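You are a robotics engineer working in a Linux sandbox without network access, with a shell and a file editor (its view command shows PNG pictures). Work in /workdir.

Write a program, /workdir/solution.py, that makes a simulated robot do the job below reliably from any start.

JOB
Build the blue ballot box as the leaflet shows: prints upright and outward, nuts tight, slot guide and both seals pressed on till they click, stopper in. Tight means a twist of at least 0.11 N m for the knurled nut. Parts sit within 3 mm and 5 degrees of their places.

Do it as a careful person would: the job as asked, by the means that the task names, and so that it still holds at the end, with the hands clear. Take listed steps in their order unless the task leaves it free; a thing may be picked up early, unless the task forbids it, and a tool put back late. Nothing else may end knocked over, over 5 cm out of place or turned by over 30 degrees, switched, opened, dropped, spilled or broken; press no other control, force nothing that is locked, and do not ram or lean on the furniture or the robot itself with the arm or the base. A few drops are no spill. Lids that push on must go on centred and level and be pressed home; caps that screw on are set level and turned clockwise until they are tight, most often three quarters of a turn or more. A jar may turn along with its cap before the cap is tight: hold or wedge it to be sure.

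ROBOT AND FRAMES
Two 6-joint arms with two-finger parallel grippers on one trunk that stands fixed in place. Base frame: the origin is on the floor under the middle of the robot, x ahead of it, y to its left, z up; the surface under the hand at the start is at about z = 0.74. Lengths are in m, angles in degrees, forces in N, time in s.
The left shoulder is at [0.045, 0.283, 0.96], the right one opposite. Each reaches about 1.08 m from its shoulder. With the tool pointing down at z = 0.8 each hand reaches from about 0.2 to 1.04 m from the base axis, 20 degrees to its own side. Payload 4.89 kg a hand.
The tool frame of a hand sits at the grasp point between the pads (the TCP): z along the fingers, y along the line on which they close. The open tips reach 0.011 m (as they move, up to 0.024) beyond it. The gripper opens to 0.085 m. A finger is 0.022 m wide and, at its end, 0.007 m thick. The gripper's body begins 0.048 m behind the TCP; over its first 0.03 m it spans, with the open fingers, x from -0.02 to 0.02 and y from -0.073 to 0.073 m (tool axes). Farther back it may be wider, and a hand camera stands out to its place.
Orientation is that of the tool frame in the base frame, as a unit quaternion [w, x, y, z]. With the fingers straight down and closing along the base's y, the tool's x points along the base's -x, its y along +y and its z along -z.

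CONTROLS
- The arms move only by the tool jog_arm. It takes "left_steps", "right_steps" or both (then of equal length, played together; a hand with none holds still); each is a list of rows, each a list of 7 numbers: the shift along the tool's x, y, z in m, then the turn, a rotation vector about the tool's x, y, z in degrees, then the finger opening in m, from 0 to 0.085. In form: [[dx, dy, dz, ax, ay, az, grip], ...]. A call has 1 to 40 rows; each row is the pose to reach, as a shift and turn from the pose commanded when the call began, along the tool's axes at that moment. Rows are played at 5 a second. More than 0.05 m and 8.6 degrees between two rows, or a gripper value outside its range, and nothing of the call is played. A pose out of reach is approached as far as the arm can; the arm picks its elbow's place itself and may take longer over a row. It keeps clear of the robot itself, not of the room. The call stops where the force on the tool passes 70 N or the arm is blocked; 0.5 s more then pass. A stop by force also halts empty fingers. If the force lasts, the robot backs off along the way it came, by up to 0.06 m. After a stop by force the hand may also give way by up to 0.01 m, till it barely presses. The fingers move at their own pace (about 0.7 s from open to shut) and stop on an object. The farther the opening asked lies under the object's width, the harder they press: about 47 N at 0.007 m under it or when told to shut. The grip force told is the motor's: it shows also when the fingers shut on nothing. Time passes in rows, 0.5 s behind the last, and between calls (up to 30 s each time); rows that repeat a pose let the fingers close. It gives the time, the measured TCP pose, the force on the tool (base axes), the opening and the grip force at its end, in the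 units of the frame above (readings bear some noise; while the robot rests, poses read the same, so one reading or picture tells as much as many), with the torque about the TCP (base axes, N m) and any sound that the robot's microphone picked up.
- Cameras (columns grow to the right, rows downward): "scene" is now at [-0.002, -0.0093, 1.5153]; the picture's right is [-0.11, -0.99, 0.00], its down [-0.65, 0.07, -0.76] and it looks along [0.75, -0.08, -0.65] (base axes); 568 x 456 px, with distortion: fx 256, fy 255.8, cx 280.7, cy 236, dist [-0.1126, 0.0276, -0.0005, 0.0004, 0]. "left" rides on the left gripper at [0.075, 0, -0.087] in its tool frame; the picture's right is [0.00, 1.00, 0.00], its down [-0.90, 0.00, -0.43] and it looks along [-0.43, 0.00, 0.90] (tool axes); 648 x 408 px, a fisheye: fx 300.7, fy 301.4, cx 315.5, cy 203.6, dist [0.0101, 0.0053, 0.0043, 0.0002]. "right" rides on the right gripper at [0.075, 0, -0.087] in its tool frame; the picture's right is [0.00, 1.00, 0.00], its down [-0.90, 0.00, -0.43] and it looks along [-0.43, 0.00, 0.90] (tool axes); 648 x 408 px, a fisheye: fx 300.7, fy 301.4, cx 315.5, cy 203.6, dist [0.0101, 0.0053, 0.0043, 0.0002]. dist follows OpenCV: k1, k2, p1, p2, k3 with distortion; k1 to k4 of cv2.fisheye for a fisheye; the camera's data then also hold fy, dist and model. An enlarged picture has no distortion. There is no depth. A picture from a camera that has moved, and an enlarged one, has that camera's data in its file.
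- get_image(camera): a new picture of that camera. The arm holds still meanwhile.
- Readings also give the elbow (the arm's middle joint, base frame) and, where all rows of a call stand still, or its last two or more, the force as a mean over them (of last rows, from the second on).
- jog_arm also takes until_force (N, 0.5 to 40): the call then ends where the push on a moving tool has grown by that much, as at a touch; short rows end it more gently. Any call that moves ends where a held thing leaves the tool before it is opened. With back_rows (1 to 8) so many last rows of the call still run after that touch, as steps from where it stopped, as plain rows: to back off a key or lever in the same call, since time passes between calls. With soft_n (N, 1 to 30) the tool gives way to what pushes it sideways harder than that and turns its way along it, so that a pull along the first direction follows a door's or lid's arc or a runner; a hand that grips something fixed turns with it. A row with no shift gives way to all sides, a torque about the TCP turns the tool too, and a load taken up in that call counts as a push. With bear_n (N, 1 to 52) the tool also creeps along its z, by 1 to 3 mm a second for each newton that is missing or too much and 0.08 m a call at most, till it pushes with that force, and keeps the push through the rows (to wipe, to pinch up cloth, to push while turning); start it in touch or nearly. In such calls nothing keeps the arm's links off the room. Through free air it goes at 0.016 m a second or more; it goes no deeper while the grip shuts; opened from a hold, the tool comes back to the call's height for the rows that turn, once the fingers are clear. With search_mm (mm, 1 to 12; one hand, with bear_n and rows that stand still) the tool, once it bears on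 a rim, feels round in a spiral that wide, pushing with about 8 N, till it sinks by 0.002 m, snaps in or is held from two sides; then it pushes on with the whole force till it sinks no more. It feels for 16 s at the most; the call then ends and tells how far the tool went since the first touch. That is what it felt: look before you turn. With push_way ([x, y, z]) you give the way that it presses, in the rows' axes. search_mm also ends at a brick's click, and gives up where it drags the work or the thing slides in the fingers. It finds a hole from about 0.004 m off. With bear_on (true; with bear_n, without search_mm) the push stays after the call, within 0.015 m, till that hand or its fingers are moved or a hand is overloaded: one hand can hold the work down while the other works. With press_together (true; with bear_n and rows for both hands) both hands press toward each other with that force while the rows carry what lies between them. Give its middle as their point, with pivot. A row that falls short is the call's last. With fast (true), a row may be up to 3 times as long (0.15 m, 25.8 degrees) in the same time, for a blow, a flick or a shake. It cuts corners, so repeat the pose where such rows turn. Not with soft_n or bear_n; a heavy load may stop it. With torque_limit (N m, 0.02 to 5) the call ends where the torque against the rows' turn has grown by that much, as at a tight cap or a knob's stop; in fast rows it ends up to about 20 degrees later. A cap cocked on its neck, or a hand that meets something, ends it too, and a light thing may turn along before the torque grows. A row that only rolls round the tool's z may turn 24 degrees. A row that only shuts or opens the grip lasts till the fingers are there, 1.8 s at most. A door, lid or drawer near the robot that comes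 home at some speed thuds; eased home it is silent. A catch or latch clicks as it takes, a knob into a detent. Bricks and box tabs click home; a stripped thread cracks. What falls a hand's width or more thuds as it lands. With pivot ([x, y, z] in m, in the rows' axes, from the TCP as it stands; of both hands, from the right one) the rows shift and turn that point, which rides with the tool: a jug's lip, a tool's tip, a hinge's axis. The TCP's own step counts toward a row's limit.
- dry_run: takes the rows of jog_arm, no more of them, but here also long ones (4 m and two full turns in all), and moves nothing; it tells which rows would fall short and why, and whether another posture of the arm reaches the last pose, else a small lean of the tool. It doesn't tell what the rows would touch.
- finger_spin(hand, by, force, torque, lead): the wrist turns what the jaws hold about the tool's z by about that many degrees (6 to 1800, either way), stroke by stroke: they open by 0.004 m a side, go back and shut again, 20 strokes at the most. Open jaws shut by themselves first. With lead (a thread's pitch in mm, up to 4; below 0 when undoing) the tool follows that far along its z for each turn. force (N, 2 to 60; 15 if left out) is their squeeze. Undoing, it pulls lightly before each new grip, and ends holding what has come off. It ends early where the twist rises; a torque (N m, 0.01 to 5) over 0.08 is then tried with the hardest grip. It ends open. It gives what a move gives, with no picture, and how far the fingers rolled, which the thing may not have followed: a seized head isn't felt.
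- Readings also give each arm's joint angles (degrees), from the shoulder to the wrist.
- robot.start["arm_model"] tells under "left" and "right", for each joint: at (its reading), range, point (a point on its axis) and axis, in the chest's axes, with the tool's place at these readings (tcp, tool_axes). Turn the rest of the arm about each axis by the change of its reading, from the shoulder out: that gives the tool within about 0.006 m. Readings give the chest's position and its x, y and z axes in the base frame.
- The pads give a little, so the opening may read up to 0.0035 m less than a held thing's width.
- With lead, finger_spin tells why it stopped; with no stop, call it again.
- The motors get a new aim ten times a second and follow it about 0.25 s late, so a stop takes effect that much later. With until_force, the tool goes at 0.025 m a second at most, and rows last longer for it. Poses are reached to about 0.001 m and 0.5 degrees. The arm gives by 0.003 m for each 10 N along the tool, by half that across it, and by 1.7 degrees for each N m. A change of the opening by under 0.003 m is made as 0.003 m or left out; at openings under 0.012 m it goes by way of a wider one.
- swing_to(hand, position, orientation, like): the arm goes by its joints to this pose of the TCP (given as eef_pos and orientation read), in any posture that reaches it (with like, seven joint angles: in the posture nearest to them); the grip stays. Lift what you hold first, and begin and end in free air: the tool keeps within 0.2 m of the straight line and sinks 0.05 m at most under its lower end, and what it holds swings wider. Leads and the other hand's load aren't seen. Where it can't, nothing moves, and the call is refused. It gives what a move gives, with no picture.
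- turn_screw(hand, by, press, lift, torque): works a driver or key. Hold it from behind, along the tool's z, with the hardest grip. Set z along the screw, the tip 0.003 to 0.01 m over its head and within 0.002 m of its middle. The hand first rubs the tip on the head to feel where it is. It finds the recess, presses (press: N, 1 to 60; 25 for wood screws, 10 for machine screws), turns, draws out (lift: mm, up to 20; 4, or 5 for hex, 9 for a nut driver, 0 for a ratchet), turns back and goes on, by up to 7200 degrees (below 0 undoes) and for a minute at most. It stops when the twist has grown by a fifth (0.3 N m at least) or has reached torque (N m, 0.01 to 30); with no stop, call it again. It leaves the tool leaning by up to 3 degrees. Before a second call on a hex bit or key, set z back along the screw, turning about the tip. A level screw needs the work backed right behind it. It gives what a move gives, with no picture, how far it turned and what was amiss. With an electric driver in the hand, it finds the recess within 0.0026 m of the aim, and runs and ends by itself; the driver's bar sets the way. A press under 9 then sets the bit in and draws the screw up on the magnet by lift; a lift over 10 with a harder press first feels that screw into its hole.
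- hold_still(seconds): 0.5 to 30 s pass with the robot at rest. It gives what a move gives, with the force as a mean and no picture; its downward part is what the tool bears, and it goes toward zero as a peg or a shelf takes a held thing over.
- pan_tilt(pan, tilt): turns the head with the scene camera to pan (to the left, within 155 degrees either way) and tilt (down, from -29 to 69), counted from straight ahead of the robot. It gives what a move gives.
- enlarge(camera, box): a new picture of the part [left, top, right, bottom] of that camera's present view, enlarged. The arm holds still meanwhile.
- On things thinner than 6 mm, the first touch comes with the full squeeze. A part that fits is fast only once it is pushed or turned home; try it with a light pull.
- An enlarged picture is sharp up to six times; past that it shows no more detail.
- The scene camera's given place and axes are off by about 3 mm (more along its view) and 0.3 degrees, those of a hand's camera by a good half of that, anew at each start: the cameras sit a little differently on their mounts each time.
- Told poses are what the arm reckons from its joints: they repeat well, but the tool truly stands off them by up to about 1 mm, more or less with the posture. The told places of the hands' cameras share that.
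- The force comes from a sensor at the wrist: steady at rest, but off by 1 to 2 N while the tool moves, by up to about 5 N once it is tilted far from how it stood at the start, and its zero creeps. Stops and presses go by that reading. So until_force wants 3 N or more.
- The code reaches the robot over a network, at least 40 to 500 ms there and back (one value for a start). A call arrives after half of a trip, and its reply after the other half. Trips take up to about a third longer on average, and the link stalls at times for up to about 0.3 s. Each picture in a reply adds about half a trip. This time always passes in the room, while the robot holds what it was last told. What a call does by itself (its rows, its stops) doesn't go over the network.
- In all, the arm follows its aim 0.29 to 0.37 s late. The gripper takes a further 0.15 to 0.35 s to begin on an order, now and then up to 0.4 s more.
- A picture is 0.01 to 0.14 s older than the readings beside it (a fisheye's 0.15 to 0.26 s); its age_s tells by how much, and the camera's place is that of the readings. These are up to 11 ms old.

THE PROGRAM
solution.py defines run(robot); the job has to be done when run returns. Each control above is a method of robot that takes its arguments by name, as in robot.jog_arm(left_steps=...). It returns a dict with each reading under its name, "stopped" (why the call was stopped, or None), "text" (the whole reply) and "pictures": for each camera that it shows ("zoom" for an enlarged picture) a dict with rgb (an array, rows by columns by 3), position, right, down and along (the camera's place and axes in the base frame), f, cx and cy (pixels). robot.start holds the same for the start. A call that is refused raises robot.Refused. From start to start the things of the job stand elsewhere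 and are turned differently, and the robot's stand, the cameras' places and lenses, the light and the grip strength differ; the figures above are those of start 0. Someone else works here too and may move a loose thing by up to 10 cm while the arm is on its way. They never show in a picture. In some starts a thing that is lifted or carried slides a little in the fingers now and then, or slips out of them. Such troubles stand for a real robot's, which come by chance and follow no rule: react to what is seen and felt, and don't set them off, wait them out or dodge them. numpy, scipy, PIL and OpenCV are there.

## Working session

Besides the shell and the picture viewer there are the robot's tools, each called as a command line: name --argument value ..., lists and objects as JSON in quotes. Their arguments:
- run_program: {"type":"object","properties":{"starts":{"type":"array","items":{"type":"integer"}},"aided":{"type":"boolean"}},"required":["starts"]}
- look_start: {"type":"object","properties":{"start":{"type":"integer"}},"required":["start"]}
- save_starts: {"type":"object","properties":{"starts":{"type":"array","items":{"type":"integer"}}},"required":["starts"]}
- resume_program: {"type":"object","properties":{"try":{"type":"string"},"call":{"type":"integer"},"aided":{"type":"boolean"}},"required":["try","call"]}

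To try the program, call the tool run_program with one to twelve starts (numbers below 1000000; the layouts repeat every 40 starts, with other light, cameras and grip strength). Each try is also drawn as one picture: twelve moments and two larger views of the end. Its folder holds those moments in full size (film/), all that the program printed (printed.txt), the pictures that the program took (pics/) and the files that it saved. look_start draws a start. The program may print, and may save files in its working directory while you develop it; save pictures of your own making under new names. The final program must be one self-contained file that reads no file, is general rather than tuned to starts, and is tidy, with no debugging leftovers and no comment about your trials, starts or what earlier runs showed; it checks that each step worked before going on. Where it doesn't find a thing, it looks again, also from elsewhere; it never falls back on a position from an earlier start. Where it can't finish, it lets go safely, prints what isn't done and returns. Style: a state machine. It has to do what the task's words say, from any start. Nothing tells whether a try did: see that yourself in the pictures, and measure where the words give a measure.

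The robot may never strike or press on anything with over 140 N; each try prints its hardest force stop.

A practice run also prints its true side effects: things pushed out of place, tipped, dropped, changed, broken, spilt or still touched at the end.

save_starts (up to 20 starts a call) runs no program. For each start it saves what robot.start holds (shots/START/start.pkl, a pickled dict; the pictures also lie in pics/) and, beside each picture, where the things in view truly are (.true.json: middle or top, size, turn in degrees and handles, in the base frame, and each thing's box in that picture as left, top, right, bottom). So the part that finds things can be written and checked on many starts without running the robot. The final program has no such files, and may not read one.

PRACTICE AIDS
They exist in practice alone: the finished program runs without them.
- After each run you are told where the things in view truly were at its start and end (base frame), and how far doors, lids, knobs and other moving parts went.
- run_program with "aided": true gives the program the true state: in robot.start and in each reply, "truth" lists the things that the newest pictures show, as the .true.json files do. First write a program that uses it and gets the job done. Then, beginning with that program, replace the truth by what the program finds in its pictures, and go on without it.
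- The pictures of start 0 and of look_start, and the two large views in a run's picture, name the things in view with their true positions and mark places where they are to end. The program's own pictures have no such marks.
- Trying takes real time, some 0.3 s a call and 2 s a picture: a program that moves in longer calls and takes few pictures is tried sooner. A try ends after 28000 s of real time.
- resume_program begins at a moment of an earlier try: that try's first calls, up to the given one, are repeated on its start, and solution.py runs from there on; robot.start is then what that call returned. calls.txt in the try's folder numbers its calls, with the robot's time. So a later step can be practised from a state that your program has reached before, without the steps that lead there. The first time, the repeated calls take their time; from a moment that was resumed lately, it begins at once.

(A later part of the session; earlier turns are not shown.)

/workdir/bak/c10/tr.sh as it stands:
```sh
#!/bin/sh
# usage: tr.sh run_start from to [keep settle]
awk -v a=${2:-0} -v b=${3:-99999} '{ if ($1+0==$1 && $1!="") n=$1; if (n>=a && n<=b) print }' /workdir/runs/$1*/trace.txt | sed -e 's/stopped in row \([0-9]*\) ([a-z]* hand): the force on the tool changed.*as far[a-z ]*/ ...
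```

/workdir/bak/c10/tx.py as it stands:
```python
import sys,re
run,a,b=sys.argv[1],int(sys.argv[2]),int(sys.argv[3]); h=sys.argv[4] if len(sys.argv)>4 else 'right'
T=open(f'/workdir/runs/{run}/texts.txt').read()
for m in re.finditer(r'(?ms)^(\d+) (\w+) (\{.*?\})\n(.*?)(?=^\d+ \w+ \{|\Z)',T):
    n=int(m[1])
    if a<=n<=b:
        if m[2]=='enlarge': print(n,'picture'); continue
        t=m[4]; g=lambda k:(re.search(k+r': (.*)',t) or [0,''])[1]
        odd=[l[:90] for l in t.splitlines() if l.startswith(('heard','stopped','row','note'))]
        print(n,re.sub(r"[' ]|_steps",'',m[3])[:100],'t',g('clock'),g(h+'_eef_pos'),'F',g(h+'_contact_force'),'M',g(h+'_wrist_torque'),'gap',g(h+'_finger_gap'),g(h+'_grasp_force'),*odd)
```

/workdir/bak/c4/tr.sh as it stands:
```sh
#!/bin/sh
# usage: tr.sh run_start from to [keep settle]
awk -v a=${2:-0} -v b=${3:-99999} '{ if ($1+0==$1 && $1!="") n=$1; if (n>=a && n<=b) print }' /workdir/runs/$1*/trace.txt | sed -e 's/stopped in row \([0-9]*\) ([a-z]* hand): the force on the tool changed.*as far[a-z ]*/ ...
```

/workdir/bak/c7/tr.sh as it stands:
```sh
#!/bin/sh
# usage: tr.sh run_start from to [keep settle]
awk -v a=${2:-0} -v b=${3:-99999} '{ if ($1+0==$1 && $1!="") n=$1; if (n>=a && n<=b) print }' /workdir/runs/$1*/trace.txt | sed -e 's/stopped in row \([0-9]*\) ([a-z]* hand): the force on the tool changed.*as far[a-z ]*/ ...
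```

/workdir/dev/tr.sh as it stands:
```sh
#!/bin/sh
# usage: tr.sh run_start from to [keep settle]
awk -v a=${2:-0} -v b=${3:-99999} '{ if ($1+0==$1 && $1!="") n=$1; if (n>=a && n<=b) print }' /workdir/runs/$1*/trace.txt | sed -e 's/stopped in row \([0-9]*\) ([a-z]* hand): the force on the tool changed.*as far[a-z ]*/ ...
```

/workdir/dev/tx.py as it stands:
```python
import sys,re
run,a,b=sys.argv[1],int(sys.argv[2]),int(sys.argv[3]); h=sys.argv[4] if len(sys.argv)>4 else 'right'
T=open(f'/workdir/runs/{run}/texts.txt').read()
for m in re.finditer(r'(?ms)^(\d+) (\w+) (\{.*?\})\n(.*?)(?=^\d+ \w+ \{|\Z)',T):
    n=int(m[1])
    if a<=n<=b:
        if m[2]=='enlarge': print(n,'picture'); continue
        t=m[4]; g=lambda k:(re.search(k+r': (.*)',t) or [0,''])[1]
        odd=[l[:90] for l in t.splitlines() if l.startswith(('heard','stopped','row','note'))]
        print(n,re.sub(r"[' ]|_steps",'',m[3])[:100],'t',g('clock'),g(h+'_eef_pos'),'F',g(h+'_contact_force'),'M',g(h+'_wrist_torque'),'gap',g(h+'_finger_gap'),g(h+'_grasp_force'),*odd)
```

run_program --starts '[4018,4023,4024,4025,4026,4027,4028,4029,4030,4031,4032,4033]'

```text
start 4018: the program ran to its end; ended at 1402 s after 538 calls; force stops 0; side effects: none; picture: runs/042_start4018/film.png
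truly, at the start (base frame, m): ballot box base middle [0.852, -0.137, 0.816], turned -34.0 degrees; corner post middle [0.645, 0.109, 0.805], turned -81.0 degrees; corner post middle [0.654, 0.054, 0.805], turned -81.0 degrees; corner post middle [0.662, -0.002, 0.805], turned -81.0 degrees; corner post middle [0.671, -0.057, 0.805], turned -81.0 degrees; window panel middle [0.813, 0.133, 0.803], turned -87.0 degrees; window panel middle [0.848, 0.135, 0.803], turned -87.0 degrees; printed panel middle [0.884, 0.137, 0.803], turned -87.0 degrees; printed panel middle [0.92, 0.139, 0.803], turned -87.0 degrees; ballot box top plate middle [0.939, -0.398, 0.76], turned -85.0 degrees; slot stopper middle [0.755, -0.621, 0.754], turned -50.0 degrees; slot guide middle [0.657, -0.162, 0.749], turned -131.0 degrees; knurled nut middle [0.674, -0.497, 0.747], turned -4.0 degrees; red seal middle [0.697, -0.319, 0.748], turned 95.0 degrees; knurled nut middle [0.656, -0.586, 0.747], turned -140.0 degrees; red seal middle [0.747, -0.399, 0.748], turned 116.0 degrees
truly, at the end (base frame, m): ballot box base middle [0.795, -0.174, 0.816], turned -34.0 degrees; corner post middle [0.757, -0.069, 0.805], turned -34.0 degrees; corner post middle [0.833, -0.278, 0.805], turned -124.0 degrees; corner post middle [0.906, -0.171, 0.805], turned -33.0 degrees; corner post middle [0.685, -0.177, 0.805], turned -124.0 degrees; window panel middle [0.721, -0.123, 0.805], turned -124.0 degrees; window panel middle [0.87, -0.225, 0.805], turned -124.0 degrees; printed panel middle [0.832, -0.12, 0.805], turned 146.0 degrees; printed panel middle [0.759, -0.228, 0.805], turned -35.0 degrees; ballot box top plate middle [0.796, -0.174, 0.88], turned -34.0 degrees; slot stopper middle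 [0.778, -0.2, 0.88], turned -34.0 degrees; slot guide middle [0.778, -0.201, 0.867], turned 146.0 degrees; knurled nut middle [0.684, -0.177, 0.871], turned -3.0 degrees; red seal middle [0.684, -0.177, 0.89], turned 106.0 degrees; knurled nut middle [0.906, -0.171, 0.871], turned -98.0 degrees; red seal middle [0.906, -0.171, 0.89], turned 127.0 degrees
The ballot box is built.
 538 1401.4 end wall 2369 cpu 188

start 4023: the program ran to its end; ended at 1227 s after 518 calls; force stops 0; side effects: none; picture: runs/042_start4023/film.png
truly, at the start (base frame, m): ballot box base middle [0.779, -0.125, 0.816], turned 85.0 degrees; corner post middle [0.671, 0.223, 0.805], turned -71.0 degrees; corner post middle [0.689, 0.17, 0.805], turned -71.0 degrees; corner post middle [0.707, 0.117, 0.805], turned -71.0 degrees; corner post middle [0.725, 0.064, 0.805], turned -71.0 degrees; window panel middle [0.817, 0.088, 0.803], turned -85.0 degrees; window panel middle [0.852, 0.091, 0.803], turned -85.0 degrees; printed panel middle [0.888, 0.094, 0.803], turned -85.0 degrees; printed panel middle [0.924, 0.097, 0.803], turned -85.0 degrees; ballot box top plate middle [0.961, -0.514, 0.76], turned -152.0 degrees; slot stopper middle [0.63, -0.415, 0.754], turned 97.0 degrees; slot guide middle [0.731, -0.32, 0.749], turned -103.0 degrees; knurled nut middle [0.635, -0.259, 0.747], turned 76.0 degrees; red seal middle [0.731, -0.597, 0.748], turned 155.0 degrees; knurled nut middle [0.816, -0.305, 0.747], turned 148.0 degrees; red seal middle [0.793, -0.362, 0.748], turned -151.0 degrees
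truly, at the end (base frame, m): ballot box base middle [0.78, -0.126, 0.816], turned 85.0 degrees; corner post middle [0.852, -0.041, 0.805], turned -95.0 degrees; corner post middle [0.707, -0.21, 0.805], turned -96.0 degrees; corner post middle [0.838, -0.221, 0.805], turned -94.0 degrees; corner post middle [0.722, -0.031, 0.805], turned -96.0 degrees; window panel middle [0.787, -0.036, 0.805], turned 175.0 degrees; window panel middle [0.773, -0.216, 0.805], turned 175.0 degrees; printed panel middle [0.845, -0.131, 0.805], turned 85.0 degrees; printed panel middle [0.715, -0.121, 0.805], turned -95.0 degrees; ballot box top plate middle [0.779, -0.126, 0.88], turned -95.0 degrees; slot stopper middle [0.748, -0.123, 0.88], turned -95.0 degrees; slot guide middle [0.747, -0.123, 0.867], turned -95.0 degrees; knurled nut middle [0.722, -0.031, 0.871], turned 76.0 degrees; red seal middle [0.722, -0.031, 0.89], turned -164.0 degrees; knurled nut middle [0.852, -0.041, 0.871], turned 91.0 degrees; red seal middle [0.837, -0.221, 0.89], turned -156.0 degrees
The ballot box is built.
 518 1226.7 end wall 2262 cpu 181

start 4024: the program ran to its end; ended at 1440 s after 573 calls; force stops 0; side effects: bu seal0 on the floor; picture: runs/042_start4024/film.png
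truly, at the start (base frame, m): ballot box base middle [0.856, -0.128, 0.816], turned 88.0 degrees; corner post middle [0.678, 0.062, 0.805], turned -77.0 degrees; corner post middle [0.691, 0.008, 0.805], turned -77.0 degrees; corner post middle [0.704, -0.047, 0.805], turned -77.0 degrees; corner post middle [0.717, -0.101, 0.805], turned -77.0 degrees; window panel middle [0.834, 0.119, 0.803], turned -84.0 degrees; window panel middle [0.87, 0.123, 0.803], turned -84.0 degrees; printed panel middle [0.906, 0.126, 0.803], turned -84.0 degrees; printed panel middle [0.942, 0.13, 0.803], turned -84.0 degrees; ballot box top plate middle [0.868, -0.454, 0.76], turned -90.0 degrees; slot stopper middle [0.669, -0.574, 0.754], turned -27.0 degrees; slot guide middle [0.852, -0.624, 0.749], turned -5.0 degrees; knurled nut middle [0.702, -0.236, 0.747], turned -45.0 degrees; red seal middle [0.647, -0.402, 0.748], turned -11.0 degrees; knurled nut middle [0.656, -0.197, 0.747], turned 56.0 degrees; red seal middle [0.729, -0.318, 0.748], turned -17.0 degrees
truly, at the end (base frame, m): ballot box base middle [0.83, -0.234, 0.816], turned 89.0 degrees; corner post middle [0.898, -0.146, 0.805], turned -92.0 degrees; corner post middle [0.763, -0.323, 0.805], turned -91.0 degrees; corner post middle [0.894, -0.325, 0.805], turned -91.0 degrees; corner post middle [0.767, -0.142, 0.805], turned -92.0 degrees; window panel middle [0.832, -0.143, 0.805], turned 179.0 degrees; window panel middle [0.828, -0.325, 0.805], turned 179.0 degrees; printed panel middle [0.896, -0.236, 0.805], turned 88.0 degrees; printed panel middle [0.765, -0.233, 0.805], turned -91.0 degrees; ballot box top plate middle [0.83, -0.233, 0.88], turned 89.0 degrees; slot stopper middle [0.669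, -0.574, 0.754], turned -27.0 degrees; slot guide middle [0.852, -0.624, 0.749], turned -5.0 degrees; knurled nut middle [0.897, -0.145, 0.871], turned -78.0 degrees; red seal middle [0.323, -0.12, 0.008], turned -117.0 degrees; knurled nut middle [0.763, -0.323, 0.871], turned -19.0 degrees; red seal middle [0.646, -0.24, 0.748], turned -17.0 degrees
PANELS: the window sticks on its way down
PANELS: the window sticks on its way down
NUTS: the fingers missed the nut
SEALS: the seal has left the fingers
RECOVER: no seal is to be seen
Not done: 2 x seal, 1 x guide, 1 x stopper
 573 1439.6 end wall 2477 cpu 283

start 4025: the program ran to its end; ended at 1344 s after 517 calls; force stops 0; side effects: none; picture: runs/042_start4025/film.png
truly, at the start (base frame, m): ballot box base middle [0.788, -0.223, 0.816], turned -97.0 degrees; corner post middle [0.731, 0.139, 0.805], turned -100.0 degrees; corner post middle [0.721, 0.084, 0.805], turned -100.0 degrees; corner post middle [0.711, 0.029, 0.805], turned -100.0 degrees; corner post middle [0.701, -0.026, 0.805], turned -100.0 degrees; window panel middle [0.857, 0.019, 0.803], turned -62.0 degrees; window panel middle [0.888, 0.036, 0.803], turned -62.0 degrees; printed panel middle [0.92, 0.053, 0.803], turned -62.0 degrees; printed panel middle [0.952, 0.071, 0.803], turned -62.0 degrees; ballot box top plate middle [0.965, -0.591, 0.76], turned -16.0 degrees; slot stopper middle [0.829, -0.738, 0.754], turned 12.0 degrees; slot guide middle [0.97, -0.295, 0.749], turned 62.0 degrees; knurled nut middle [0.79, -0.376, 0.747], turned 86.0 degrees; red seal middle [0.731, -0.436, 0.748], turned 163.0 degrees; knurled nut middle [0.71, -0.597, 0.747], turned -171.0 degrees; red seal middle [0.728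, -0.507, 0.748], turned -135.0 degrees
truly, at the end (base frame, m): ballot box base middle [0.787, -0.223, 0.816], turned -97.0 degrees; corner post middle [0.864, -0.142, 0.805], turned -98.0 degrees; corner post middle [0.712, -0.304, 0.805], turned -96.0 degrees; corner post middle [0.841, -0.32, 0.805], turned -97.0 degrees; corner post middle [0.735, -0.125, 0.805], turned -98.0 degrees; window panel middle [0.8, -0.133, 0.805], turned 173.0 degrees; window panel middle [0.777, -0.312, 0.805], turned 173.0 degrees; printed panel middle [0.852, -0.23, 0.805], turned 83.0 degrees; printed panel middle [0.722, -0.215, 0.805], turned -97.0 degrees; ballot box top plate middle [0.787, -0.222, 0.88], turned 83.0 degrees; slot stopper middle [0.819, -0.226, 0.88], turned 83.0 degrees; slot guide middle [0.819, -0.226, 0.867], turned 83.0 degrees; knurled nut middle [0.863, -0.142, 0.871], turned 1.0 degrees; red seal middle [0.734, -0.125, 0.89], turned 171.0 degrees; knurled nut middle [0.711, -0.303, 0.871], turned -160.0 degrees; red seal middle [0.84, -0.32, 0.89], turned -98.0 degrees
The ballot box is built.
 517 1344.3 end wall 2294 cpu 175

start 4026: the program ran to its end; ended at 1399 s after 566 calls; force stops 0; side effects: none; picture: runs/042_start4026/film.png
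truly, at the start (base frame, m): ballot box base middle [0.914, -0.117, 0.816], turned -158.0 degrees; corner post middle [0.748, 0.234, 0.805], turned -97.0 degrees; corner post middle [0.741, 0.178, 0.805], turned -97.0 degrees; corner post middle [0.735, 0.123, 0.805], turned -97.0 degrees; corner post middle [0.728, 0.067, 0.805], turned -97.0 degrees; window panel middle [0.866, 0.135, 0.803], turned -80.0 degrees; window panel middle [0.902, 0.141, 0.803], turned -80.0 degrees; printed panel middle [0.937, 0.147, 0.803], turned -80.0 degrees; printed panel middle [0.973, 0.153, 0.803], turned -80.0 degrees; ballot box top plate middle [0.966, -0.373, 0.76], turned -87.0 degrees; slot stopper middle [0.677, -0.502, 0.754], turned 79.0 degrees; slot guide middle [0.807, -0.339, 0.749], turned -61.0 degrees; knurled nut middle [0.659, -0.133, 0.747], turned 62.0 degrees; red seal middle [0.716, -0.424, 0.748], turned 27.0 degrees; knurled nut middle [0.692, -0.316, 0.747], turned 21.0 degrees; red seal middle [0.793, -0.599, 0.748], turned 92.0 degrees
truly, at the end (base frame, m): ballot box base middle [0.795, -0.173, 0.816], turned -150.0 degrees; corner post middle [0.906, -0.184, 0.805], turned -151.0 degrees; corner post middle [0.685, -0.162, 0.805], turned -59.0 degrees; corner post middle [0.749, -0.274, 0.805], turned -60.0 degrees; corner post middle [0.841, -0.072, 0.805], turned -61.0 degrees; window panel middle [0.873, -0.127, 0.805], turned 120.0 degrees; window panel middle [0.718, -0.218, 0.805], turned 120.0 degrees; printed panel middle [0.828, -0.229, 0.805], turned 30.0 degrees; printed panel middle [0.763, -0.116, 0.805], turned -150.0 degrees; ballot box top plate middle [0.795, -0.173, 0.88], turned 30.0 degrees; slot stopper middle [0.812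, -0.2, 0.88], turned -150.0 degrees; slot guide middle [0.811, -0.2, 0.867], turned -150.0 degrees; knurled nut middle [0.685, -0.162, 0.871], turned 105.0 degrees; red seal middle [0.841, -0.072, 0.89], turned 57.0 degrees; knurled nut middle [0.749, -0.274, 0.871], turned -10.0 degrees; red seal middle [0.749, -0.274, 0.89], turned 99.0 degrees
The ballot box is built.
 566 1399.2 end wall 2446 cpu 206

start 4027: the program ran to its end; ended at 895 s after 260 calls; force stops 0; side effects: none; picture: runs/042_start4027/film.png
truly, at the start (base frame, m): ballot box base middle [0.866, -0.131, 0.816], turned -114.0 degrees; corner post middle [0.66, 0.221, 0.805], turned -88.0 degrees; corner post middle [0.663, 0.166, 0.805], turned -88.0 degrees; corner post middle [0.665, 0.11, 0.805], turned -88.0 degrees; corner post middle [0.668, 0.054, 0.805], turned -88.0 degrees; window panel middle [0.834, 0.19, 0.803], turned -108.0 degrees; window panel middle [0.869, 0.179, 0.803], turned -108.0 degrees; printed panel middle [0.903, 0.168, 0.803], turned -108.0 degrees; printed panel middle [0.937, 0.157, 0.803], turned -108.0 degrees; ballot box top plate middle [1.013, -0.48, 0.76], turned 18.0 degrees; slot stopper middle [0.745, -0.331, 0.754], turned -137.0 degrees; slot guide middle [0.642, -0.273, 0.749], turned 87.0 degrees; knurled nut middle [0.772, 0.037, 0.747], turned -162.0 degrees; red seal middle [0.678, -0.588, 0.748], turned 163.0 degrees; knurled nut middle [0.718, -0.122, 0.747], turned -23.0 degrees; red seal middle [0.691, -0.26, 0.748], turned -9.0 degrees
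truly, at the end (base frame, m): ballot box base middle [0.783, -0.141, 0.816], turned -109.0 degrees; corner post middle [0.873, -0.077, 0.805], turned -109.0 degrees; corner post middle [0.692, -0.205, 0.805], turned -109.0 degrees; corner post middle [0.815, -0.247, 0.805], turned -109.0 degrees; corner post middle [0.75, -0.035, 0.805], turned -108.0 degrees; window panel middle [0.812, -0.055, 0.805], turned 161.0 degrees; window panel middle [0.777, 0.168, 0.761], turned -93.0 degrees; printed panel middle [0.897, 0.172, 0.803], turned -93.0 degrees; printed panel middle [0.933, 0.17, 0.803], turned -93.0 degrees; ballot box top plate middle [1.013, -0.48, 0.76], turned 18.0 degrees; slot stopper middle [0.745, -0.331, 0.754], turned -137.0 degrees; slot guide middle [0.642, -0.273, 0.749], turned 87.0 degrees; knurled nut middle [0.772, 0.037, 0.747], turned -162.0 degrees; red seal middle [0.678, -0.588, 0.748], turned 163.0 degrees; knurled nut middle [0.845, -0.32, 0.747], turned -23.0 degrees; red seal middle [0.691, -0.26, 0.748], turned -9.0 degrees
PANELS: the window has left the fingers
PANELS: the window panel is hemmed in
PANELS: the window panel is hemmed in
PANELS: the window panel is hemmed in
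PANELS: the window panel is hemmed in
PANELS: the window panel is hemmed in
PANELS: the window panel is hemmed in
PANELS: the window panel is hemmed in
Not done: 1 x window, 2 x printed, 1 x top, 4 x nut, 2 x seal, 1 x guide, 1 x stopper
 260  894.9 end wall 1372 cpu 389

start 4028: the program ran to its end; ended at 1587 s after 581 calls; force stops 0; side effects: none; picture: runs/042_start4028/film.png
truly, at the start (base frame, m): ballot box base middle [0.855, -0.183, 0.816], turned 175.0 degrees; corner post middle [0.652, 0.027, 0.805], turned -78.0 degrees; corner post middle [0.663, -0.028, 0.805], turned -78.0 degrees; corner post middle [0.675, -0.083, 0.805], turned -78.0 degrees; corner post middle [0.687, -0.138, 0.805], turned -78.0 degrees; window panel middle [0.808, 0.015, 0.803], turned -61.0 degrees; window panel middle [0.839, 0.033, 0.803], turned -61.0 degrees; printed panel middle [0.871, 0.05, 0.803], turned -61.0 degrees; printed panel middle [0.902, 0.068, 0.803], turned -61.0 degrees; ballot box top plate middle [0.981, -0.582, 0.76], turned -4.0 degrees; slot stopper middle [0.662, -0.706, 0.754], turned -79.0 degrees; slot guide middle [0.766, -0.397, 0.749], turned 74.0 degrees; knurled nut middle [0.693, -0.34, 0.747], turned -114.0 degrees; red seal middle [0.804, -0.733, 0.748], turned 91.0 degrees; knurled nut middle [0.858, -0.387, 0.747], turned 83.0 degrees; red seal middle [0.632, -0.349, 0.748], turned 95.0 degrees
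truly, at the end (base frame, m): ballot box base middle [0.803, -0.257, 0.816], turned 159.0 degrees; corner post middle [0.743, -0.164, 0.805], turned -112.0 degrees; corner post middle [0.864, -0.35, 0.805], turned -113.0 degrees; corner post middle [0.911, -0.229, 0.805], turned -112.0 degrees; corner post middle [0.696, -0.286, 0.805], turned -110.0 degrees; window panel middle [0.719, -0.225, 0.805], turned -111.0 degrees; window panel middle [0.887, -0.29, 0.805], turned -111.0 degrees; printed panel middle [0.828, -0.196, 0.805], turned 159.0 degrees; printed panel middle [0.78, -0.318, 0.805], turned -21.0 degrees; ballot box top plate middle [0.802, -0.258, 0.88], turned -21.0 degrees; slot stopper middle [0.791, -0.287, 0.88], turned -21.0 degrees; slot guide middle [0.79, -0.287, 0.867], turned -21.0 degrees; knurled nut middle [0.911, -0.229, 0.871], turned 176.0 degrees; red seal middle [0.911, -0.229, 0.89], turned 123.0 degrees; knurled nut middle [0.864, -0.35, 0.871], turned -1.0 degrees; red seal middle [0.696, -0.285, 0.89], turned 74.0 degrees
PANELS: the printed doesn't find its opening
The ballot box is built.
 581 1587.1 end wall 2663 cpu 183

start 4029: the program ran to its end; ended at 1371 s after 575 calls; force stops 0; side effects: none; picture: runs/042_start4029/film.png
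truly, at the start (base frame, m): ballot box base middle [0.876, -0.065, 0.816], turned -175.0 degrees; corner post middle [0.647, 0.221, 0.805], turned -72.0 degrees; corner post middle [0.664, 0.167, 0.805], turned -72.0 degrees; corner post middle [0.68, 0.114, 0.805], turned -72.0 degrees; corner post middle [0.697, 0.06, 0.805], turned -72.0 degrees; window panel middle [0.834, 0.201, 0.803], turned -111.0 degrees; window panel middle [0.868, 0.188, 0.803], turned -111.0 degrees; printed panel middle [0.901, 0.175, 0.803], turned -111.0 degrees; printed panel middle [0.935, 0.162, 0.803], turned -111.0 degrees; ballot box top plate middle [0.896, -0.447, 0.76], turned -87.0 degrees; slot stopper middle [0.713, -0.335, 0.754], turned 163.0 degrees; slot guide middle [0.667, -0.13, 0.749], turned 22.0 degrees; knurled nut middle [0.635, -0.366, 0.747], turned -90.0 degrees; red seal middle [0.741, -0.194, 0.748], turned 16.0 degrees; knurled nut middle [0.812, -0.293, 0.747], turned -95.0 degrees; red seal middle [0.755, -0.683, 0.748], turned -51.0 degrees
truly, at the end (base frame, m): ballot box base middle [0.759, -0.09, 0.816], turned 169.0 degrees; corner post middle [0.835, -0.17, 0.805], turned -102.0 degrees; corner post middle [0.683, -0.009, 0.805], turned -101.0 degrees; corner post middle [0.658, -0.136, 0.805], turned -100.0 degrees; corner post middle [0.86, -0.043, 0.805], turned 169.0 degrees; window panel middle [0.847, -0.106, 0.805], turned -101.0 degrees; window panel middle [0.67, -0.072, 0.805], turned -101.0 degrees; printed panel middle [0.747, -0.152, 0.805], turned -11.0 degrees; printed panel middle [0.772, -0.025, 0.805], turned 169.0 degrees; ballot box top plate middle [0.758, -0.09, 0.88], turned -10.0 degrees; slot stopper middle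 [0.753, -0.121, 0.88], turned 170.0 degrees; slot guide middle [0.753, -0.121, 0.867], turned -10.0 degrees; knurled nut middle [0.859, -0.043, 0.871], turned -68.0 degrees; red seal middle [0.859, -0.043, 0.89], turned -40.0 degrees; knurled nut middle [0.835, -0.171, 0.871], turned -126.0 degrees; red seal middle [0.658, -0.137, 0.89], turned -16.0 degrees
STOPPER: the stopper has left the fingers
The ballot box is built.
 575 1371.2 end wall 2376 cpu 205

start 4030: the program ran to its end; ended at 1541 s after 585 calls; force stops 0; side effects: none; picture: runs/042_start4030/film.png
truly, at the start (base frame, m): ballot box base middle [0.854, -0.123, 0.816], turned -12.0 degrees; corner post middle [0.668, 0.251, 0.805], turned -91.0 degrees; corner post middle [0.668, 0.195, 0.805], turned -91.0 degrees; corner post middle [0.667, 0.139, 0.805], turned -91.0 degrees; corner post middle [0.667, 0.083, 0.805], turned -91.0 degrees; window panel middle [0.781, 0.096, 0.803], turned -99.0 degrees; window panel middle [0.816, 0.09, 0.803], turned -99.0 degrees; printed panel middle [0.852, 0.085, 0.803], turned -99.0 degrees; printed panel middle [0.887, 0.079, 0.803], turned -99.0 degrees; ballot box top plate middle [0.908, -0.504, 0.76], turned -98.0 degrees; slot stopper middle [0.726, -0.533, 0.761], turned -114.0 degrees; slot guide middle [0.839, -0.338, 0.749], turned -23.0 degrees; knurled nut middle [0.646, -0.104, 0.747], turned -60.0 degrees; red seal middle [0.625, -0.471, 0.748], turned -19.0 degrees; knurled nut middle [0.708, -0.13, 0.747], turned 85.0 degrees; red seal middle [0.754, -0.64, 0.748], turned 95.0 degrees
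truly, at the end (base frame, m): ballot box base middle [0.784, -0.174, 0.816], turned -17.0 degrees; corner post middle [0.717, -0.086, 0.805], turned -106.0 degrees; corner post middle [0.851, -0.262, 0.805], turned -107.0 degrees; corner post middle [0.889, -0.138, 0.805], turned -107.0 degrees; corner post middle [0.679, -0.211, 0.805], turned -108.0 degrees; window panel middle [0.698, -0.147, 0.805], turned -107.0 degrees; window panel middle [0.871, -0.2, 0.805], turned -107.0 degrees; printed panel middle [0.804, -0.112, 0.805], turned 163.0 degrees; printed panel middle [0.764, -0.237, 0.805], turned -17.0 degrees; ballot box top plate middle [0.783, -0.173, 0.88], turned -17.0 degrees; slot stopper middle [0.774, -0.204, 0.88], turned 163.0 degrees; slot guide middle [0.774, -0.204, 0.867], turned -17.0 degrees; knurled nut middle [0.851, -0.262, 0.871], turned -95.0 degrees; red seal middle [0.679, -0.211, 0.89], turned 9.0 degrees; knurled nut middle [0.888, -0.138, 0.871], turned 97.0 degrees; red seal middle [0.888, -0.138, 0.89], turned 123.0 degrees
MAKE_ROOM: the fingers missed the nut
PANELS: the printed has left the fingers
The ballot box is built.
 585 1541.3 end wall 2601 cpu 250

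start 4031: the program ran to its end; ended at 1254 s after 529 calls; force stops 0; side effects: none; picture: runs/042_start4031/film.png
truly, at the start (base frame, m): ballot box base middle [0.798, -0.182, 0.816], turned 8.0 degrees; corner post middle [0.718, 0.171, 0.805], turned -87.0 degrees; corner post middle [0.721, 0.115, 0.805], turned -87.0 degrees; corner post middle [0.724, 0.059, 0.805], turned -87.0 degrees; corner post middle [0.726, 0.003, 0.805], turned -87.0 degrees; window panel middle [0.827, 0.059, 0.803], turned -71.0 degrees; window panel middle [0.861, 0.07, 0.803], turned -71.0 degrees; printed panel middle [0.895, 0.082, 0.803], turned -71.0 degrees; printed panel middle [0.929, 0.094, 0.803], turned -71.0 degrees; ballot box top plate middle [0.888, -0.479, 0.76], turned -86.0 degrees; slot stopper middle [0.823, -0.689, 0.754], turned -152.0 degrees; slot guide middle [0.742, -0.402, 0.749], turned -63.0 degrees; knurled nut middle [0.654, -0.024, 0.747], turned 170.0 degrees; red seal middle [0.661, -0.468, 0.748], turned 96.0 degrees; knurled nut middle [0.654, -0.405, 0.747], turned -144.0 degrees; red seal middle [0.662, -0.624, 0.748], turned 163.0 degrees
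truly, at the end (base frame, m): ballot box base middle [0.796, -0.181, 0.816], turned 22.0 degrees; corner post middle [0.904, -0.206, 0.805], turned -68.0 degrees; corner post middle [0.688, -0.155, 0.805], turned -68.0 degrees; corner post middle [0.737, -0.275, 0.805], turned -66.0 degrees; corner post middle [0.855, -0.087, 0.805], turned -67.0 degrees; window panel middle [0.88, -0.146, 0.805], turned 112.0 degrees; window panel middle [0.712, -0.215, 0.805], turned 113.0 degrees; printed panel middle [0.822, -0.24, 0.805], turned 22.0 degrees; printed panel middle [0.771, -0.121, 0.805], turned -158.0 degrees; ballot box top plate middle [0.796, -0.18, 0.88], turned 23.0 degrees; slot stopper middle [0.809, -0.209, 0.88], turned -158.0 degrees; slot guide middle [0.808, -0.21, 0.867], turned 23.0 degrees; knurled nut middle [0.904, -0.207, 0.871], turned 134.0 degrees; red seal middle [0.854, -0.087, 0.89], turned 117.0 degrees; knurled nut middle [0.854, -0.087, 0.871], turned -131.0 degrees; red seal middle [0.738, -0.275, 0.89], turned -174.0 degrees
The ballot box is built.
 529 1253.8 end wall 2252 cpu 183

start 4032: the program ran to its end; ended at 1436 s after 561 calls; force stops 0; side effects: none; picture: runs/042_start4032/film.png
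truly, at the start (base frame, m): ballot box base middle [0.884, -0.182, 0.816], turned 91.0 degrees; corner post middle [0.761, 0.164, 0.805], turned -105.0 degrees; corner post middle [0.746, 0.11, 0.805], turned -105.0 degrees; corner post middle [0.732, 0.056, 0.805], turned -105.0 degrees; corner post middle [0.717, 0.002, 0.805], turned -105.0 degrees; window panel middle [0.86, 0.052, 0.803], turned -86.0 degrees; window panel middle [0.896, 0.055, 0.803], turned -86.0 degrees; printed panel middle [0.932, 0.057, 0.803], turned -86.0 degrees; printed panel middle [0.967, 0.06, 0.803], turned -86.0 degrees; ballot box top plate middle [0.965, -0.516, 0.76], turned -86.0 degrees; slot stopper middle [0.821, -0.717, 0.754], turned 104.0 degrees; slot guide middle [0.76, -0.474, 0.749], turned -143.0 degrees; knurled nut middle [0.729, -0.135, 0.747], turned 113.0 degrees; red seal middle [1.022, -0.298, 0.748], turned -125.0 degrees; knurled nut middle [0.704, -0.599, 0.747], turned -73.0 degrees; red seal middle [0.72, -0.556, 0.748], turned -127.0 degrees
truly, at the end (base frame, m): ballot box base middle [0.839, -0.251, 0.816], turned 92.0 degrees; corner post middle [0.901, -0.159, 0.805], turned -180.0 degrees; corner post middle [0.777, -0.343, 0.805], turned -89.0 degrees; corner post middle [0.907, -0.339, 0.805], turned -88.0 degrees; corner post middle [0.772, -0.163, 0.805], turned -88.0 degrees; window panel middle [0.837, -0.161, 0.805], turned -178.0 degrees; window panel middle [0.842, -0.342, 0.805], turned -178.0 degrees; printed panel middle [0.904, -0.249, 0.805], turned 92.0 degrees; printed panel middle [0.775, -0.254, 0.805], turned -89.0 degrees; ballot box top plate middle [0.84, -0.251, 0.88], turned 92.0 degrees; slot stopper middle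 [0.873, -0.251, 0.88], turned -89.0 degrees; slot guide middle [0.872, -0.25, 0.867], turned -89.0 degrees; knurled nut middle [0.902, -0.16, 0.871], turned 99.0 degrees; knurled nut middle [0.777, -0.343, 0.871], turned -62.0 degrees; red seal middle [0.772, -0.163, 0.89], turned -89.0 degrees; knurled nut middle [0.772, -0.163, 0.871], turned -32.0 degrees
The ballot box is built.
 561 1436.2 end wall 2410 cpu 189

start 4033: the program ran to its end; ended at 1377 s after 541 calls; force stops 0; side effects: none; picture: runs/042_start4033/film.png
truly, at the start (base frame, m): ballot box base middle [0.881, -0.159, 0.816], turned -77.0 degrees; corner post middle [0.761, 0.226, 0.805], turned -87.0 degrees; corner post middle [0.764, 0.17, 0.805], turned -87.0 degrees; corner post middle [0.766, 0.114, 0.805], turned -87.0 degrees; corner post middle [0.769, 0.058, 0.805], turned -87.0 degrees; window panel middle [0.893, 0.122, 0.803], turned -87.0 degrees; window panel middle [0.929, 0.124, 0.803], turned -87.0 degrees; printed panel middle [0.965, 0.126, 0.803], turned -87.0 degrees; printed panel middle [1.001, 0.128, 0.803], turned -87.0 degrees; ballot box top plate middle [0.961, -0.493, 0.76], turned -89.0 degrees; slot stopper middle [0.697, -0.527, 0.754], turned 94.0 degrees; slot guide middle [0.72, -0.384, 0.749], turned -60.0 degrees; knurled nut middle [0.699, -0.076, 0.747], turned -7.0 degrees; red seal middle [0.85, -0.362, 0.748], turned 7.0 degrees; knurled nut middle [0.691, -0.137, 0.747], turned 113.0 degrees; red seal middle [0.831, -0.648, 0.748], turned -24.0 degrees
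truly, at the end (base frame, m): ballot box base middle [0.821, -0.171, 0.816], turned -76.0 degrees; corner post middle [0.862, -0.068, 0.805], turned -77.0 degrees; corner post middle [0.779, -0.274, 0.805], turned -77.0 degrees; corner post middle [0.905, -0.243, 0.805], turned -75.0 degrees; corner post middle [0.735, -0.099, 0.805], turned -76.0 degrees; window panel middle [0.798, -0.083, 0.805], turned -166.0 degrees; window panel middle [0.842, -0.259, 0.805], turned -166.0 degrees; printed panel middle [0.884, -0.156, 0.805], turned 104.0 degrees; printed panel middle [0.757, -0.186, 0.805], turned -76.0 degrees; ballot box top plate middle [0.82, -0.171, 0.88], turned -76.0 degrees; slot stopper middle [0.789, -0.178, 0.88], turned 104.0 degrees; slot guide middle [0.789, -0.179, 0.867], turned -76.0 degrees; knurled nut middle [0.779, -0.274, 0.871], turned -12.0 degrees; red seal middle [0.736, -0.099, 0.89], turned 21.0 degrees; knurled nut middle [0.905, -0.243, 0.871], turned 68.0 degrees; red seal middle [0.905, -0.243, 0.89], turned -11.0 degrees
The ballot box is built.
 541 1376.9 end wall 2372 cpu 194
```

```bash
cd /workdir; grep -H TROUBLE runs/042_*/trace.txt | sed 's/runs\/042_start//; s/\/trace.txt//' | cut -c1-170; n=$(grep "TROUBLE the seal has left" runs/042_start4024/trace.txt | awk '{print $1}'); dev/tr.sh 042_start4024 $((n-8)) $((n+8)); python3 dev/tx.py 042_start4024 $((n-3)) $n | cut -c1-400
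```

```text
4024: 151  376.6 TROUBLE the window sticks on its way down | insert < fit < fit_next < step
4024: 166  413.2 TROUBLE the window sticks on its way down | insert < fit < fit_next < step
4024: 303  702.1 TROUBLE the fingers missed the nut | close_on < lift < pick < fetch < fit < fit_next < step
4024: 509 1298.1 TROUBLE the seal has left the fingers | check_load < arrive < travel < go < align < fit < fit_next < step
4024: 572 1435.6 TROUBLE no seal is to be seen | hunt < find_again < recover < step
4027: 167  398.9 TROUBLE the window has left the fingers | check_load < arrive < travel < go < present < pass_panel < fetch < fit < fit_next < step
4027: 186  477.4 TROUBLE the window panel is hemmed in | tow < take_up < pass_panel < fetch < fit < fit_next < step
4027: 199  567.6 TROUBLE the window panel is hemmed in | tow < take_up < pass_panel < fetch < fit < fit_next < step
4027: 210  615.9 TROUBLE the window panel is hemmed in | tow < take_up < pass_panel < fetch < fit < fit_next < step
4027: 223  699.9 TROUBLE the window panel is hemmed in | tow < take_up < pass_panel < fetch < fit < fit_next < step
4027: 234  748.5 TROUBLE the window panel is hemmed in | tow < take_up < pass_panel < fetch < fit < fit_next < step
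4027: 247  836.4 TROUBLE the window panel is hemmed in | tow < take_up < pass_panel < fetch < fit < fit_next < step
4027: 258  889.0 TROUBLE the window panel is hemmed in | tow < take_up < pass_panel < fetch < fit < fit_next < step
4028: 252  632.7 TROUBLE the printed doesn't find its opening | insert < fit < fit_next < step
4029: 530 1275.0 TROUBLE the stopper has left the fingers | check_load < arrive < shift < lift < pick < fetch < fit < fit_next < step
4030:  29   78.5 TROUBLE the fingers missed the nut | close_on < lift < move_off < put_aside < make_room < step
4030: 230  589.4 TROUBLE the printed has left the fingers | check_load < arrive < shift < lift < pick < take_up < pass_panel < fetch < fit < fit_next < step
 501 1279.4 screw_down -> 0.8973 -0.1459 0.8640 yaw -1.31 lean 0.00
 501 1279.4 == NUTS wall 2335 cpu 262
 501 1279.4 == SEALS wall 2335 cpu 262
 501 1279.4 stand_by right seal at 0.6470 -0.4014 0.7400 yaw 45.01 lean 0.01 tilt 0 spare 14
 505 1286.7 see v133 seal [0.97] [0.1 -0.8 0.6] [0. -0.1 0. ]
 507 1292.9 pinch -> gap 0.0160
 509 1298.1 TROUBLE the seal has left the fingers | check_load < arrive < travel < go < align < fit < fit_next < step
 509 1298.1 == RECOVER wall 2352 cpu 263
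 510 1299.7 ! right heard: thud, thud, thud, thud [0.3 0. -0.3] z 0.9431 gap 0.0195
 511 1301.5 ! right heard: thud [0.1 -0.3 -0.6] z 1.0130 gap 0.0195
 511 1301.5 find_again seal
 511 1301.5 hunt seal [0.7675 -0.1432]
 513 1303.5 see v134 seal [] [0.1 -0.1 -0. ] [-0. -0. -0.]
 513 1303.5 fallen seal ['v134'] hints 1 0.00 0.7675 -0.1429 0.8843 yaw 88.69 lean 0.00 cpu 1.1
 515 1307.7 see v135 seal [] [-0.4 -0.4 -0. ] [0. 0. -0.]
 515 1307.7 fallen seal ['v135'] hints 1 0.08 0.5900 0.0172 0.7428 yaw -167.86 lean 76.01 cpu 1.0
 517 1312.4 see v136 seal [0.8, 0.8] [0.5 0.4 -0. ] [-0. 0. 0.]
 517 1312.4 fallen seal ['v136'] hints 1 0.10 0.9113 -0.2646 0.8874 yaw -179.26 lean 143.74 cpu 1.0
506 {right:(10,[-0.0003,-0.0008,0.0694,-0.0599,-0.0422,0.0,0.03]),until_force:6} t 1291.2 [0.6471, -0.4024, 0.769] F [0.2, -0.4, 0.0] M [0.02, 0.03, 0.0] gap 0.0304 0.0
507 {right:(2,[0.0,0.0,0.0,0.0,0.0,0.0,0.0])} t 1292.9 [0.6471, -0.4024, 0.7691] F [0.3, -0.2, 0.0] M [-0.01, 0.05, 0.0] gap 0.016 51.0
508 {right:(5,[-0.0,0.0,-0.025,0.0,0.0,0.0,0.0])} t 1294.6 [0.6471, -0.4022, 0.7938] F [0.6, 0.0, -1.3] M [-0.04, 0.08, -0.04] gap 0.016 50.5
509 {right:(14,[-0.0494,0.2819,-0.1487,0.2499,-0.1305,-43.6111,0.0])} t 1298.1 [0.7675, -0.143, 0.943] F [0.4, 0.0, -0.4] M [-0.01, 0.02, -0.01] gap 0.0115 45.6
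```

```bash
cd /workdir && n=$(grep "TROUBLE the window has left" runs/042_start4027/trace.txt | awk '{print $1}'); dev/tr.sh 042_start4027 $((n-22)) $((n+26)); python3 dev/tx.py 042_start4027 $((n-3)) $n | cut -c1-400
```

```text
 147 348.7 see v38 window [0.62, 0.94] [11.6 -1.4 -0.2] [1. 0.5 -0.3]
 149 352.4 see v39 window [] [-0. -1. -0.4] [-1. 0.5 -0.3]
 149 352.4 == RACK wall 670 cpu 80
 149 352.4 slide rack [-7. 0. 0.] [0. 0. 15.]
 150 357.0 stand_by left rack at 0.8850 0.1720 0.7400 yaw -108.02 lean 0.00 tilt 14 spare 14
 153 362.4 see v40 rack [0.71, 0.69] [0.7 -0.1 -0.1] [-0.1 0.1 -0.2]
 155 370.0 pinch -> gap 0.0200
 159 375.8 see v41 rack [0.64, 0.67] [-0.1 0.2 -0.3] [-0.1 -0. 0. ]
 159 375.8 slide -> [0.9 -0.3 0. ] [0. 0. -0.4]
 159 375.8 == PANELS wall 694 cpu 84
 159 375.8 stand_by left window at 0.8609 0.1728 0.7480 yaw -93.41 lean 0.00 tilt 40 spare 14
 162 384.0 see v42 window [0.83, 0.85] [0.1 -0.7 0.1] [0. -0. -0.2]
 164 391.1 pinch -> gap 0.0032
 167 398.9 ! left row 4 (left hand): the held thing left the tool [1.5 1. 0.1] z 0.9798 gap 0.0
 167 398.9 TROUBLE the window has left the fingers | check_load < arrive < travel < go < present < pass_panel < fetch < fit < fit_next < step
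 167 398.9 == RECOVER wall 716 cpu 85
 170 406.7 find_again window
 177 422.7 hunt window [0.7691 0.0977]
 179 433.9 see v46 nut [0.56, 0.56] [-0.1 0. -0. ] [0. 0. -0.]
 179 433.9 fallen window ['v46'] hints 1 1.03 0.8270 0.1631 0.7810 yaw -92.99 lean 110.00 cpu 16.5
 179 433.9 inspect window 0.8270 0.1631 0.7810 yaw -92.99 lean 110.00
 185 462.0 fallen window ['v47', 'v48', 'v49'] hints 1 0.75 0.7255 0.1697 0.7421 yaw 86.40 lean 69.14 cpu 12.9
 185 462.0 inspect -> 0.7255 0.1697 0.7421 yaw 86.40 lean 69.14
 185 462.0 hunt -> 0.7255 0.1697 0.7421 yaw 86.40 lean 69.14
 185 462.0 == RACK wall 802 cpu 124
 185 462.0 == PANELS wall 802 cpu 124
 186 477.4 tow 0.7255 0.1697 0.7421 yaw 86.40 lean 69.14
 186 477.4 TROUBLE the window panel is hemmed in | tow < take_up < pass_panel < fetch < fit < fit_next < step
 186 477.4 == RECOVER wall 811 cpu 125
 189 485.7 find_again window
 189 485.7 hunt window [0.7255 0.1697]
 192 522.9 see v51 nut [0.67, 0.67] [0. -0.2 -0. ] [0. 0. -0.]
 192 522.9 fallen window ['v51'] hints 1 0.74 0.7245 0.1695 0.7437 yaw 86.58 lean 68.62 cpu 15.5
 192 522.9 inspect window 0.7245 0.1695 0.7437 yaw 86.58 lean 68.62
164 {left:(2,[0.0,0.0,0.0,0.0,0.0,0.0,0.0])} t 391.1 [0.45, -0.5, 1.0495] F [0.0, 0.7, 0.6] M [-0.09, 0.02, 0.0] gap 0.0127 0.1
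165 {left:(6,[-0.0225,0.0,-0.0268,0.0,0.0,0.0,0.0])} t 393.1 [0.45, -0.5, 1.0495] F [-0.4, 0.6, 0.2] M [-0.07, -0.03, 0.01] gap 0.0127 0.1
166 {right:(17,[-0.1849,0.5301,-0.0197,-5.8898,-44.7373,-14.2192,0.013])} t 397.4 [0.6355, 0.03, 1.0696] F [0.1, 1.9, 1.6] M [-0.25, 0.22, -0.19] gap 0.0127 0.0
167 {left:(8,[-0.1889,-0.1456,-0.0207,-2.4296,-0.0514,-2.4652,0.0])} t 398.9 [0.6355, 0.0304, 1.0696] F [-0.5, 2.2, 1.7] M [-0.3, 0.18, -0.24] gap 0.0127 0.1 stopped in row 4 (left hand): the held thing left the tool; the commanded pose is now the 
```

View /workdir/runs/042_start4027/film.png

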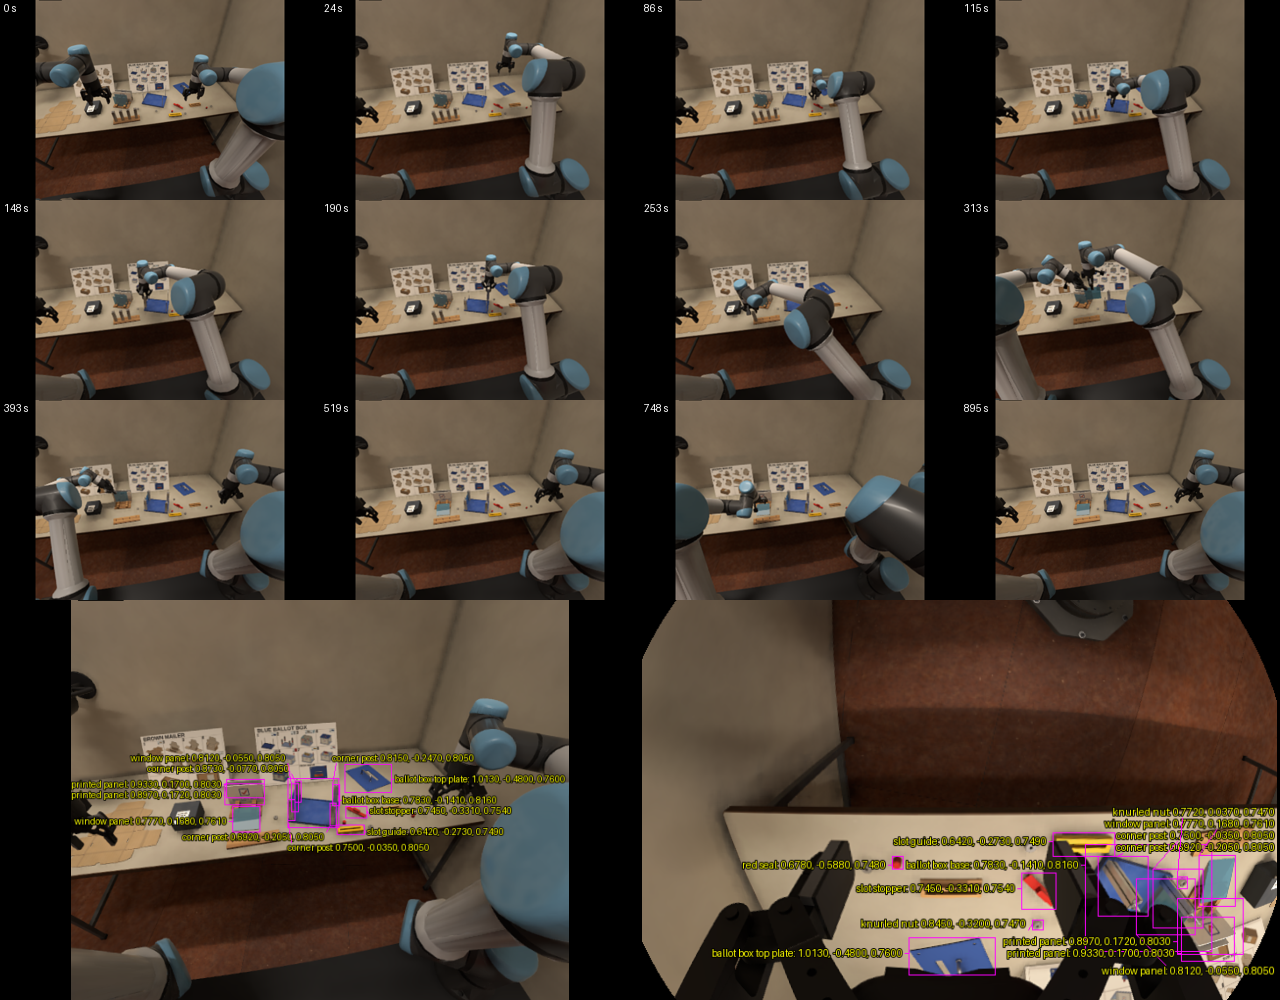

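```bash
cd /workdir && export OMP_NUM_THREADS=1; python3 dev/lv.py 042_start4027:46:r 042_start4027:47:r 042_start4027:48:r; cat dev/p2_shapes.py | sed -n 1,81p
```

```text
# ---------------------------------------------------------------- the parts, in mm from their feet

FLOOR, RIM, POST_HIGH, PANEL_HIGH, PLATE, SLOT_Y = 10.0, 16.0, 110.0, 109.0, 4.0, -32.0
SIGNS = [(1, 1), (-1, 1), (-1, -1), (1, -1)]
CORNERS = [(90 * i, 65 * j) for i, j in SIGNS]
PEGS = [-84, -28, 28, 84]
ROD_TIPS = [152.4, 137.5, 152.4, 137.5]


def rod(corner, foot):
    tip = ROD_TIPS[corner]
    return lathe([(2.5, foot), (2.5, tip - 1.4), (1.5, tip)], *CORNERS[corner], sides=16)


def post_block(i, j):
    rings = [(2.15, 11, 0), (2.15, 11, POST_HIGH - 2), (3.35, 10, POST_HIGH)]
    return Solid(np.vstack([rectangle((a * i, b * i), (a * j, b * j), z) for a, b, z in rings]))


def panel(half):
    rim = [(half - 2.6, 0), (half, 2.6), (half, PANEL_HIGH - 2.6), (half - 2.6, PANEL_HIGH)]
    return Shape([Solid(np.array([(i * x, y, z) for x, z in rim for i in (-1, 1) for y in (-1.5, 1.5)]) * MM)])


def handle():
    bar = apply(at(0, 14 * MM, 34.8 * MM) @ ry(90), lathe([(4.5, -32), (4.5, 32)], sides=16).points)
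    return [Solid(bar)] + [lathe([(4.5, PLATE), (4.5, 30)], x, 14, sides=16) for x in (-40, 40)]


RODS = [rod(k, RIM) for k in range(4)]
WALLS = [wall for s in (-1, 1) for wall in (block((101.7 * s, 105.6 * s), 80.6, (0, RIM)),
                                            block(105.6, (76.7 * s, 80.6 * s), (0, RIM)))]
BASE = Shape([block(105.6, 80.6, (0, RIM))] + RODS, [rectangle(101.7, 76.7, RIM)],
             [block(105.6, 80.6, (0, FLOOR))] + WALLS + RODS)
FINISHED = Shape([block(111, 86, (0, 162))])
POST = Shape([post_block(i, j) for i, j in SIGNS] + [lathe([(6, 0), (6, POST_HIGH)])],
             [circle(3, 0), circle(3, POST_HIGH)], [block(11, 11, (0, POST_HIGH))])
WINDOW, PRINTED = panel(58), panel(83)
TOP = Shape([block(105.5, 80.5, (0, PLATE))] + handle(),
            [circle(3.15, PLATE, x, y) for x, y in CORNERS] + [rectangle(51.2, (SLOT_Y - 8, SLOT_Y + 8), PLATE)],
            [block(105.5, 80.5, (0, PLATE)), block(45, (9, 19), (PLATE, 39.5))])
NUT = Shape([lathe([(9.75, 4.45), (9.75, 13.3), (9.05, 14.05)]), lathe([(7.05, 0), (7.05, 4.45)])],
            [circle(3.2, 0), circle(2.85, 14.05)])
KNURLED = Shape(NUT.solids, NUT.lines + list(np.stack([circle(9.8, z, sides=16)[1:] for z in (5.2, 13)], 1)))
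SEAL = Shape([lathe([(8, 0), (8, 15.05), (6, 17.1)])], [circle(2.9, 0)])
GUIDE = Shape([block(55, 14, (7, 19)), block(50.3, 7.4, (0, 7))], [rectangle(45, 4, 19)])
STOPPER = Shape([block(50, 9, (10, 13.2)), block(16.8, 5.8, (13.2, 28), sharp=False), block(44.2, 3.5, (0, 10))])
HOLDER = Shape([block(110, 30, (0, 10))] + [block((x - 3, x + 3), 3, (10, 42), sharp=False) for x in PEGS])
RACK = Shape([block(75, 75, (0, 8)), block((30, 50), 75, (8, 29)), block((-50, -30), 75, (8, 29))])
STAND = Shape([block(55, 20, (0, 5)), block(54, 12, (5, 17))], [rectangle(46, 4.3, 17)])


def finger_tip(gap):
    """How far the tips reach beyond the grasp point at that opening."""
    return -0.0323 + np.sqrt(0.05715 ** 2 - (gap / 2 - 0.005) ** 2)


def pad_outlines(gap):
    """The edges of both pads that stand out against the table in the hand's own picture."""
    y, z = gap / 2 / MM, finger_tip(gap) / MM
    ends = [[(-10.7, y, z - 34), (-10.7, y, z - 4)], [(-7, y, z), (7, y, z)],
            [(11.3, y + 1, z - 1.15), (11.3, y + 5.5, z - 1.15)], [(11.3, y + 6.4, z - 4), (11.3, y + 6.4, z - 11)]]
    return [np.array(line) * [MM, s * MM, MM] for line in ends for s in (-1, 1)]


@functools.lru_cache(None)
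def hand_at(opening):
    """The hand at that opening in mm; its first four boxes are the fingers."""
    y, z = opening / 2, finger_tip(opening * MM) / MM
    pairs = [(11, y, y + 6.5, z - 38, z), (8, y + 6, y + 14, z - 43, z - 4.5),
             (16, y + 1, y + 33, z - 58, z - 41), (20, 4 + y / 2, max(67, y + 33), -95, z - 56)]
    seen = [block(x, (s * inner, s * outer), (back, front)) for x, inner, outer, back, front in pairs for s in (-1, 1)]
    seen += [block(20, 42, (-100, -47))]
    behind = [block(38, 38, (-290, -100)), block((30, 98), 17, (-118, -80)), block((-56, -30), 17, (-120, -82))]
    return Shape(seen, bulk=seen + behind)


def hand_shape(gap):
    return hand_at(round(gap / MM))
```

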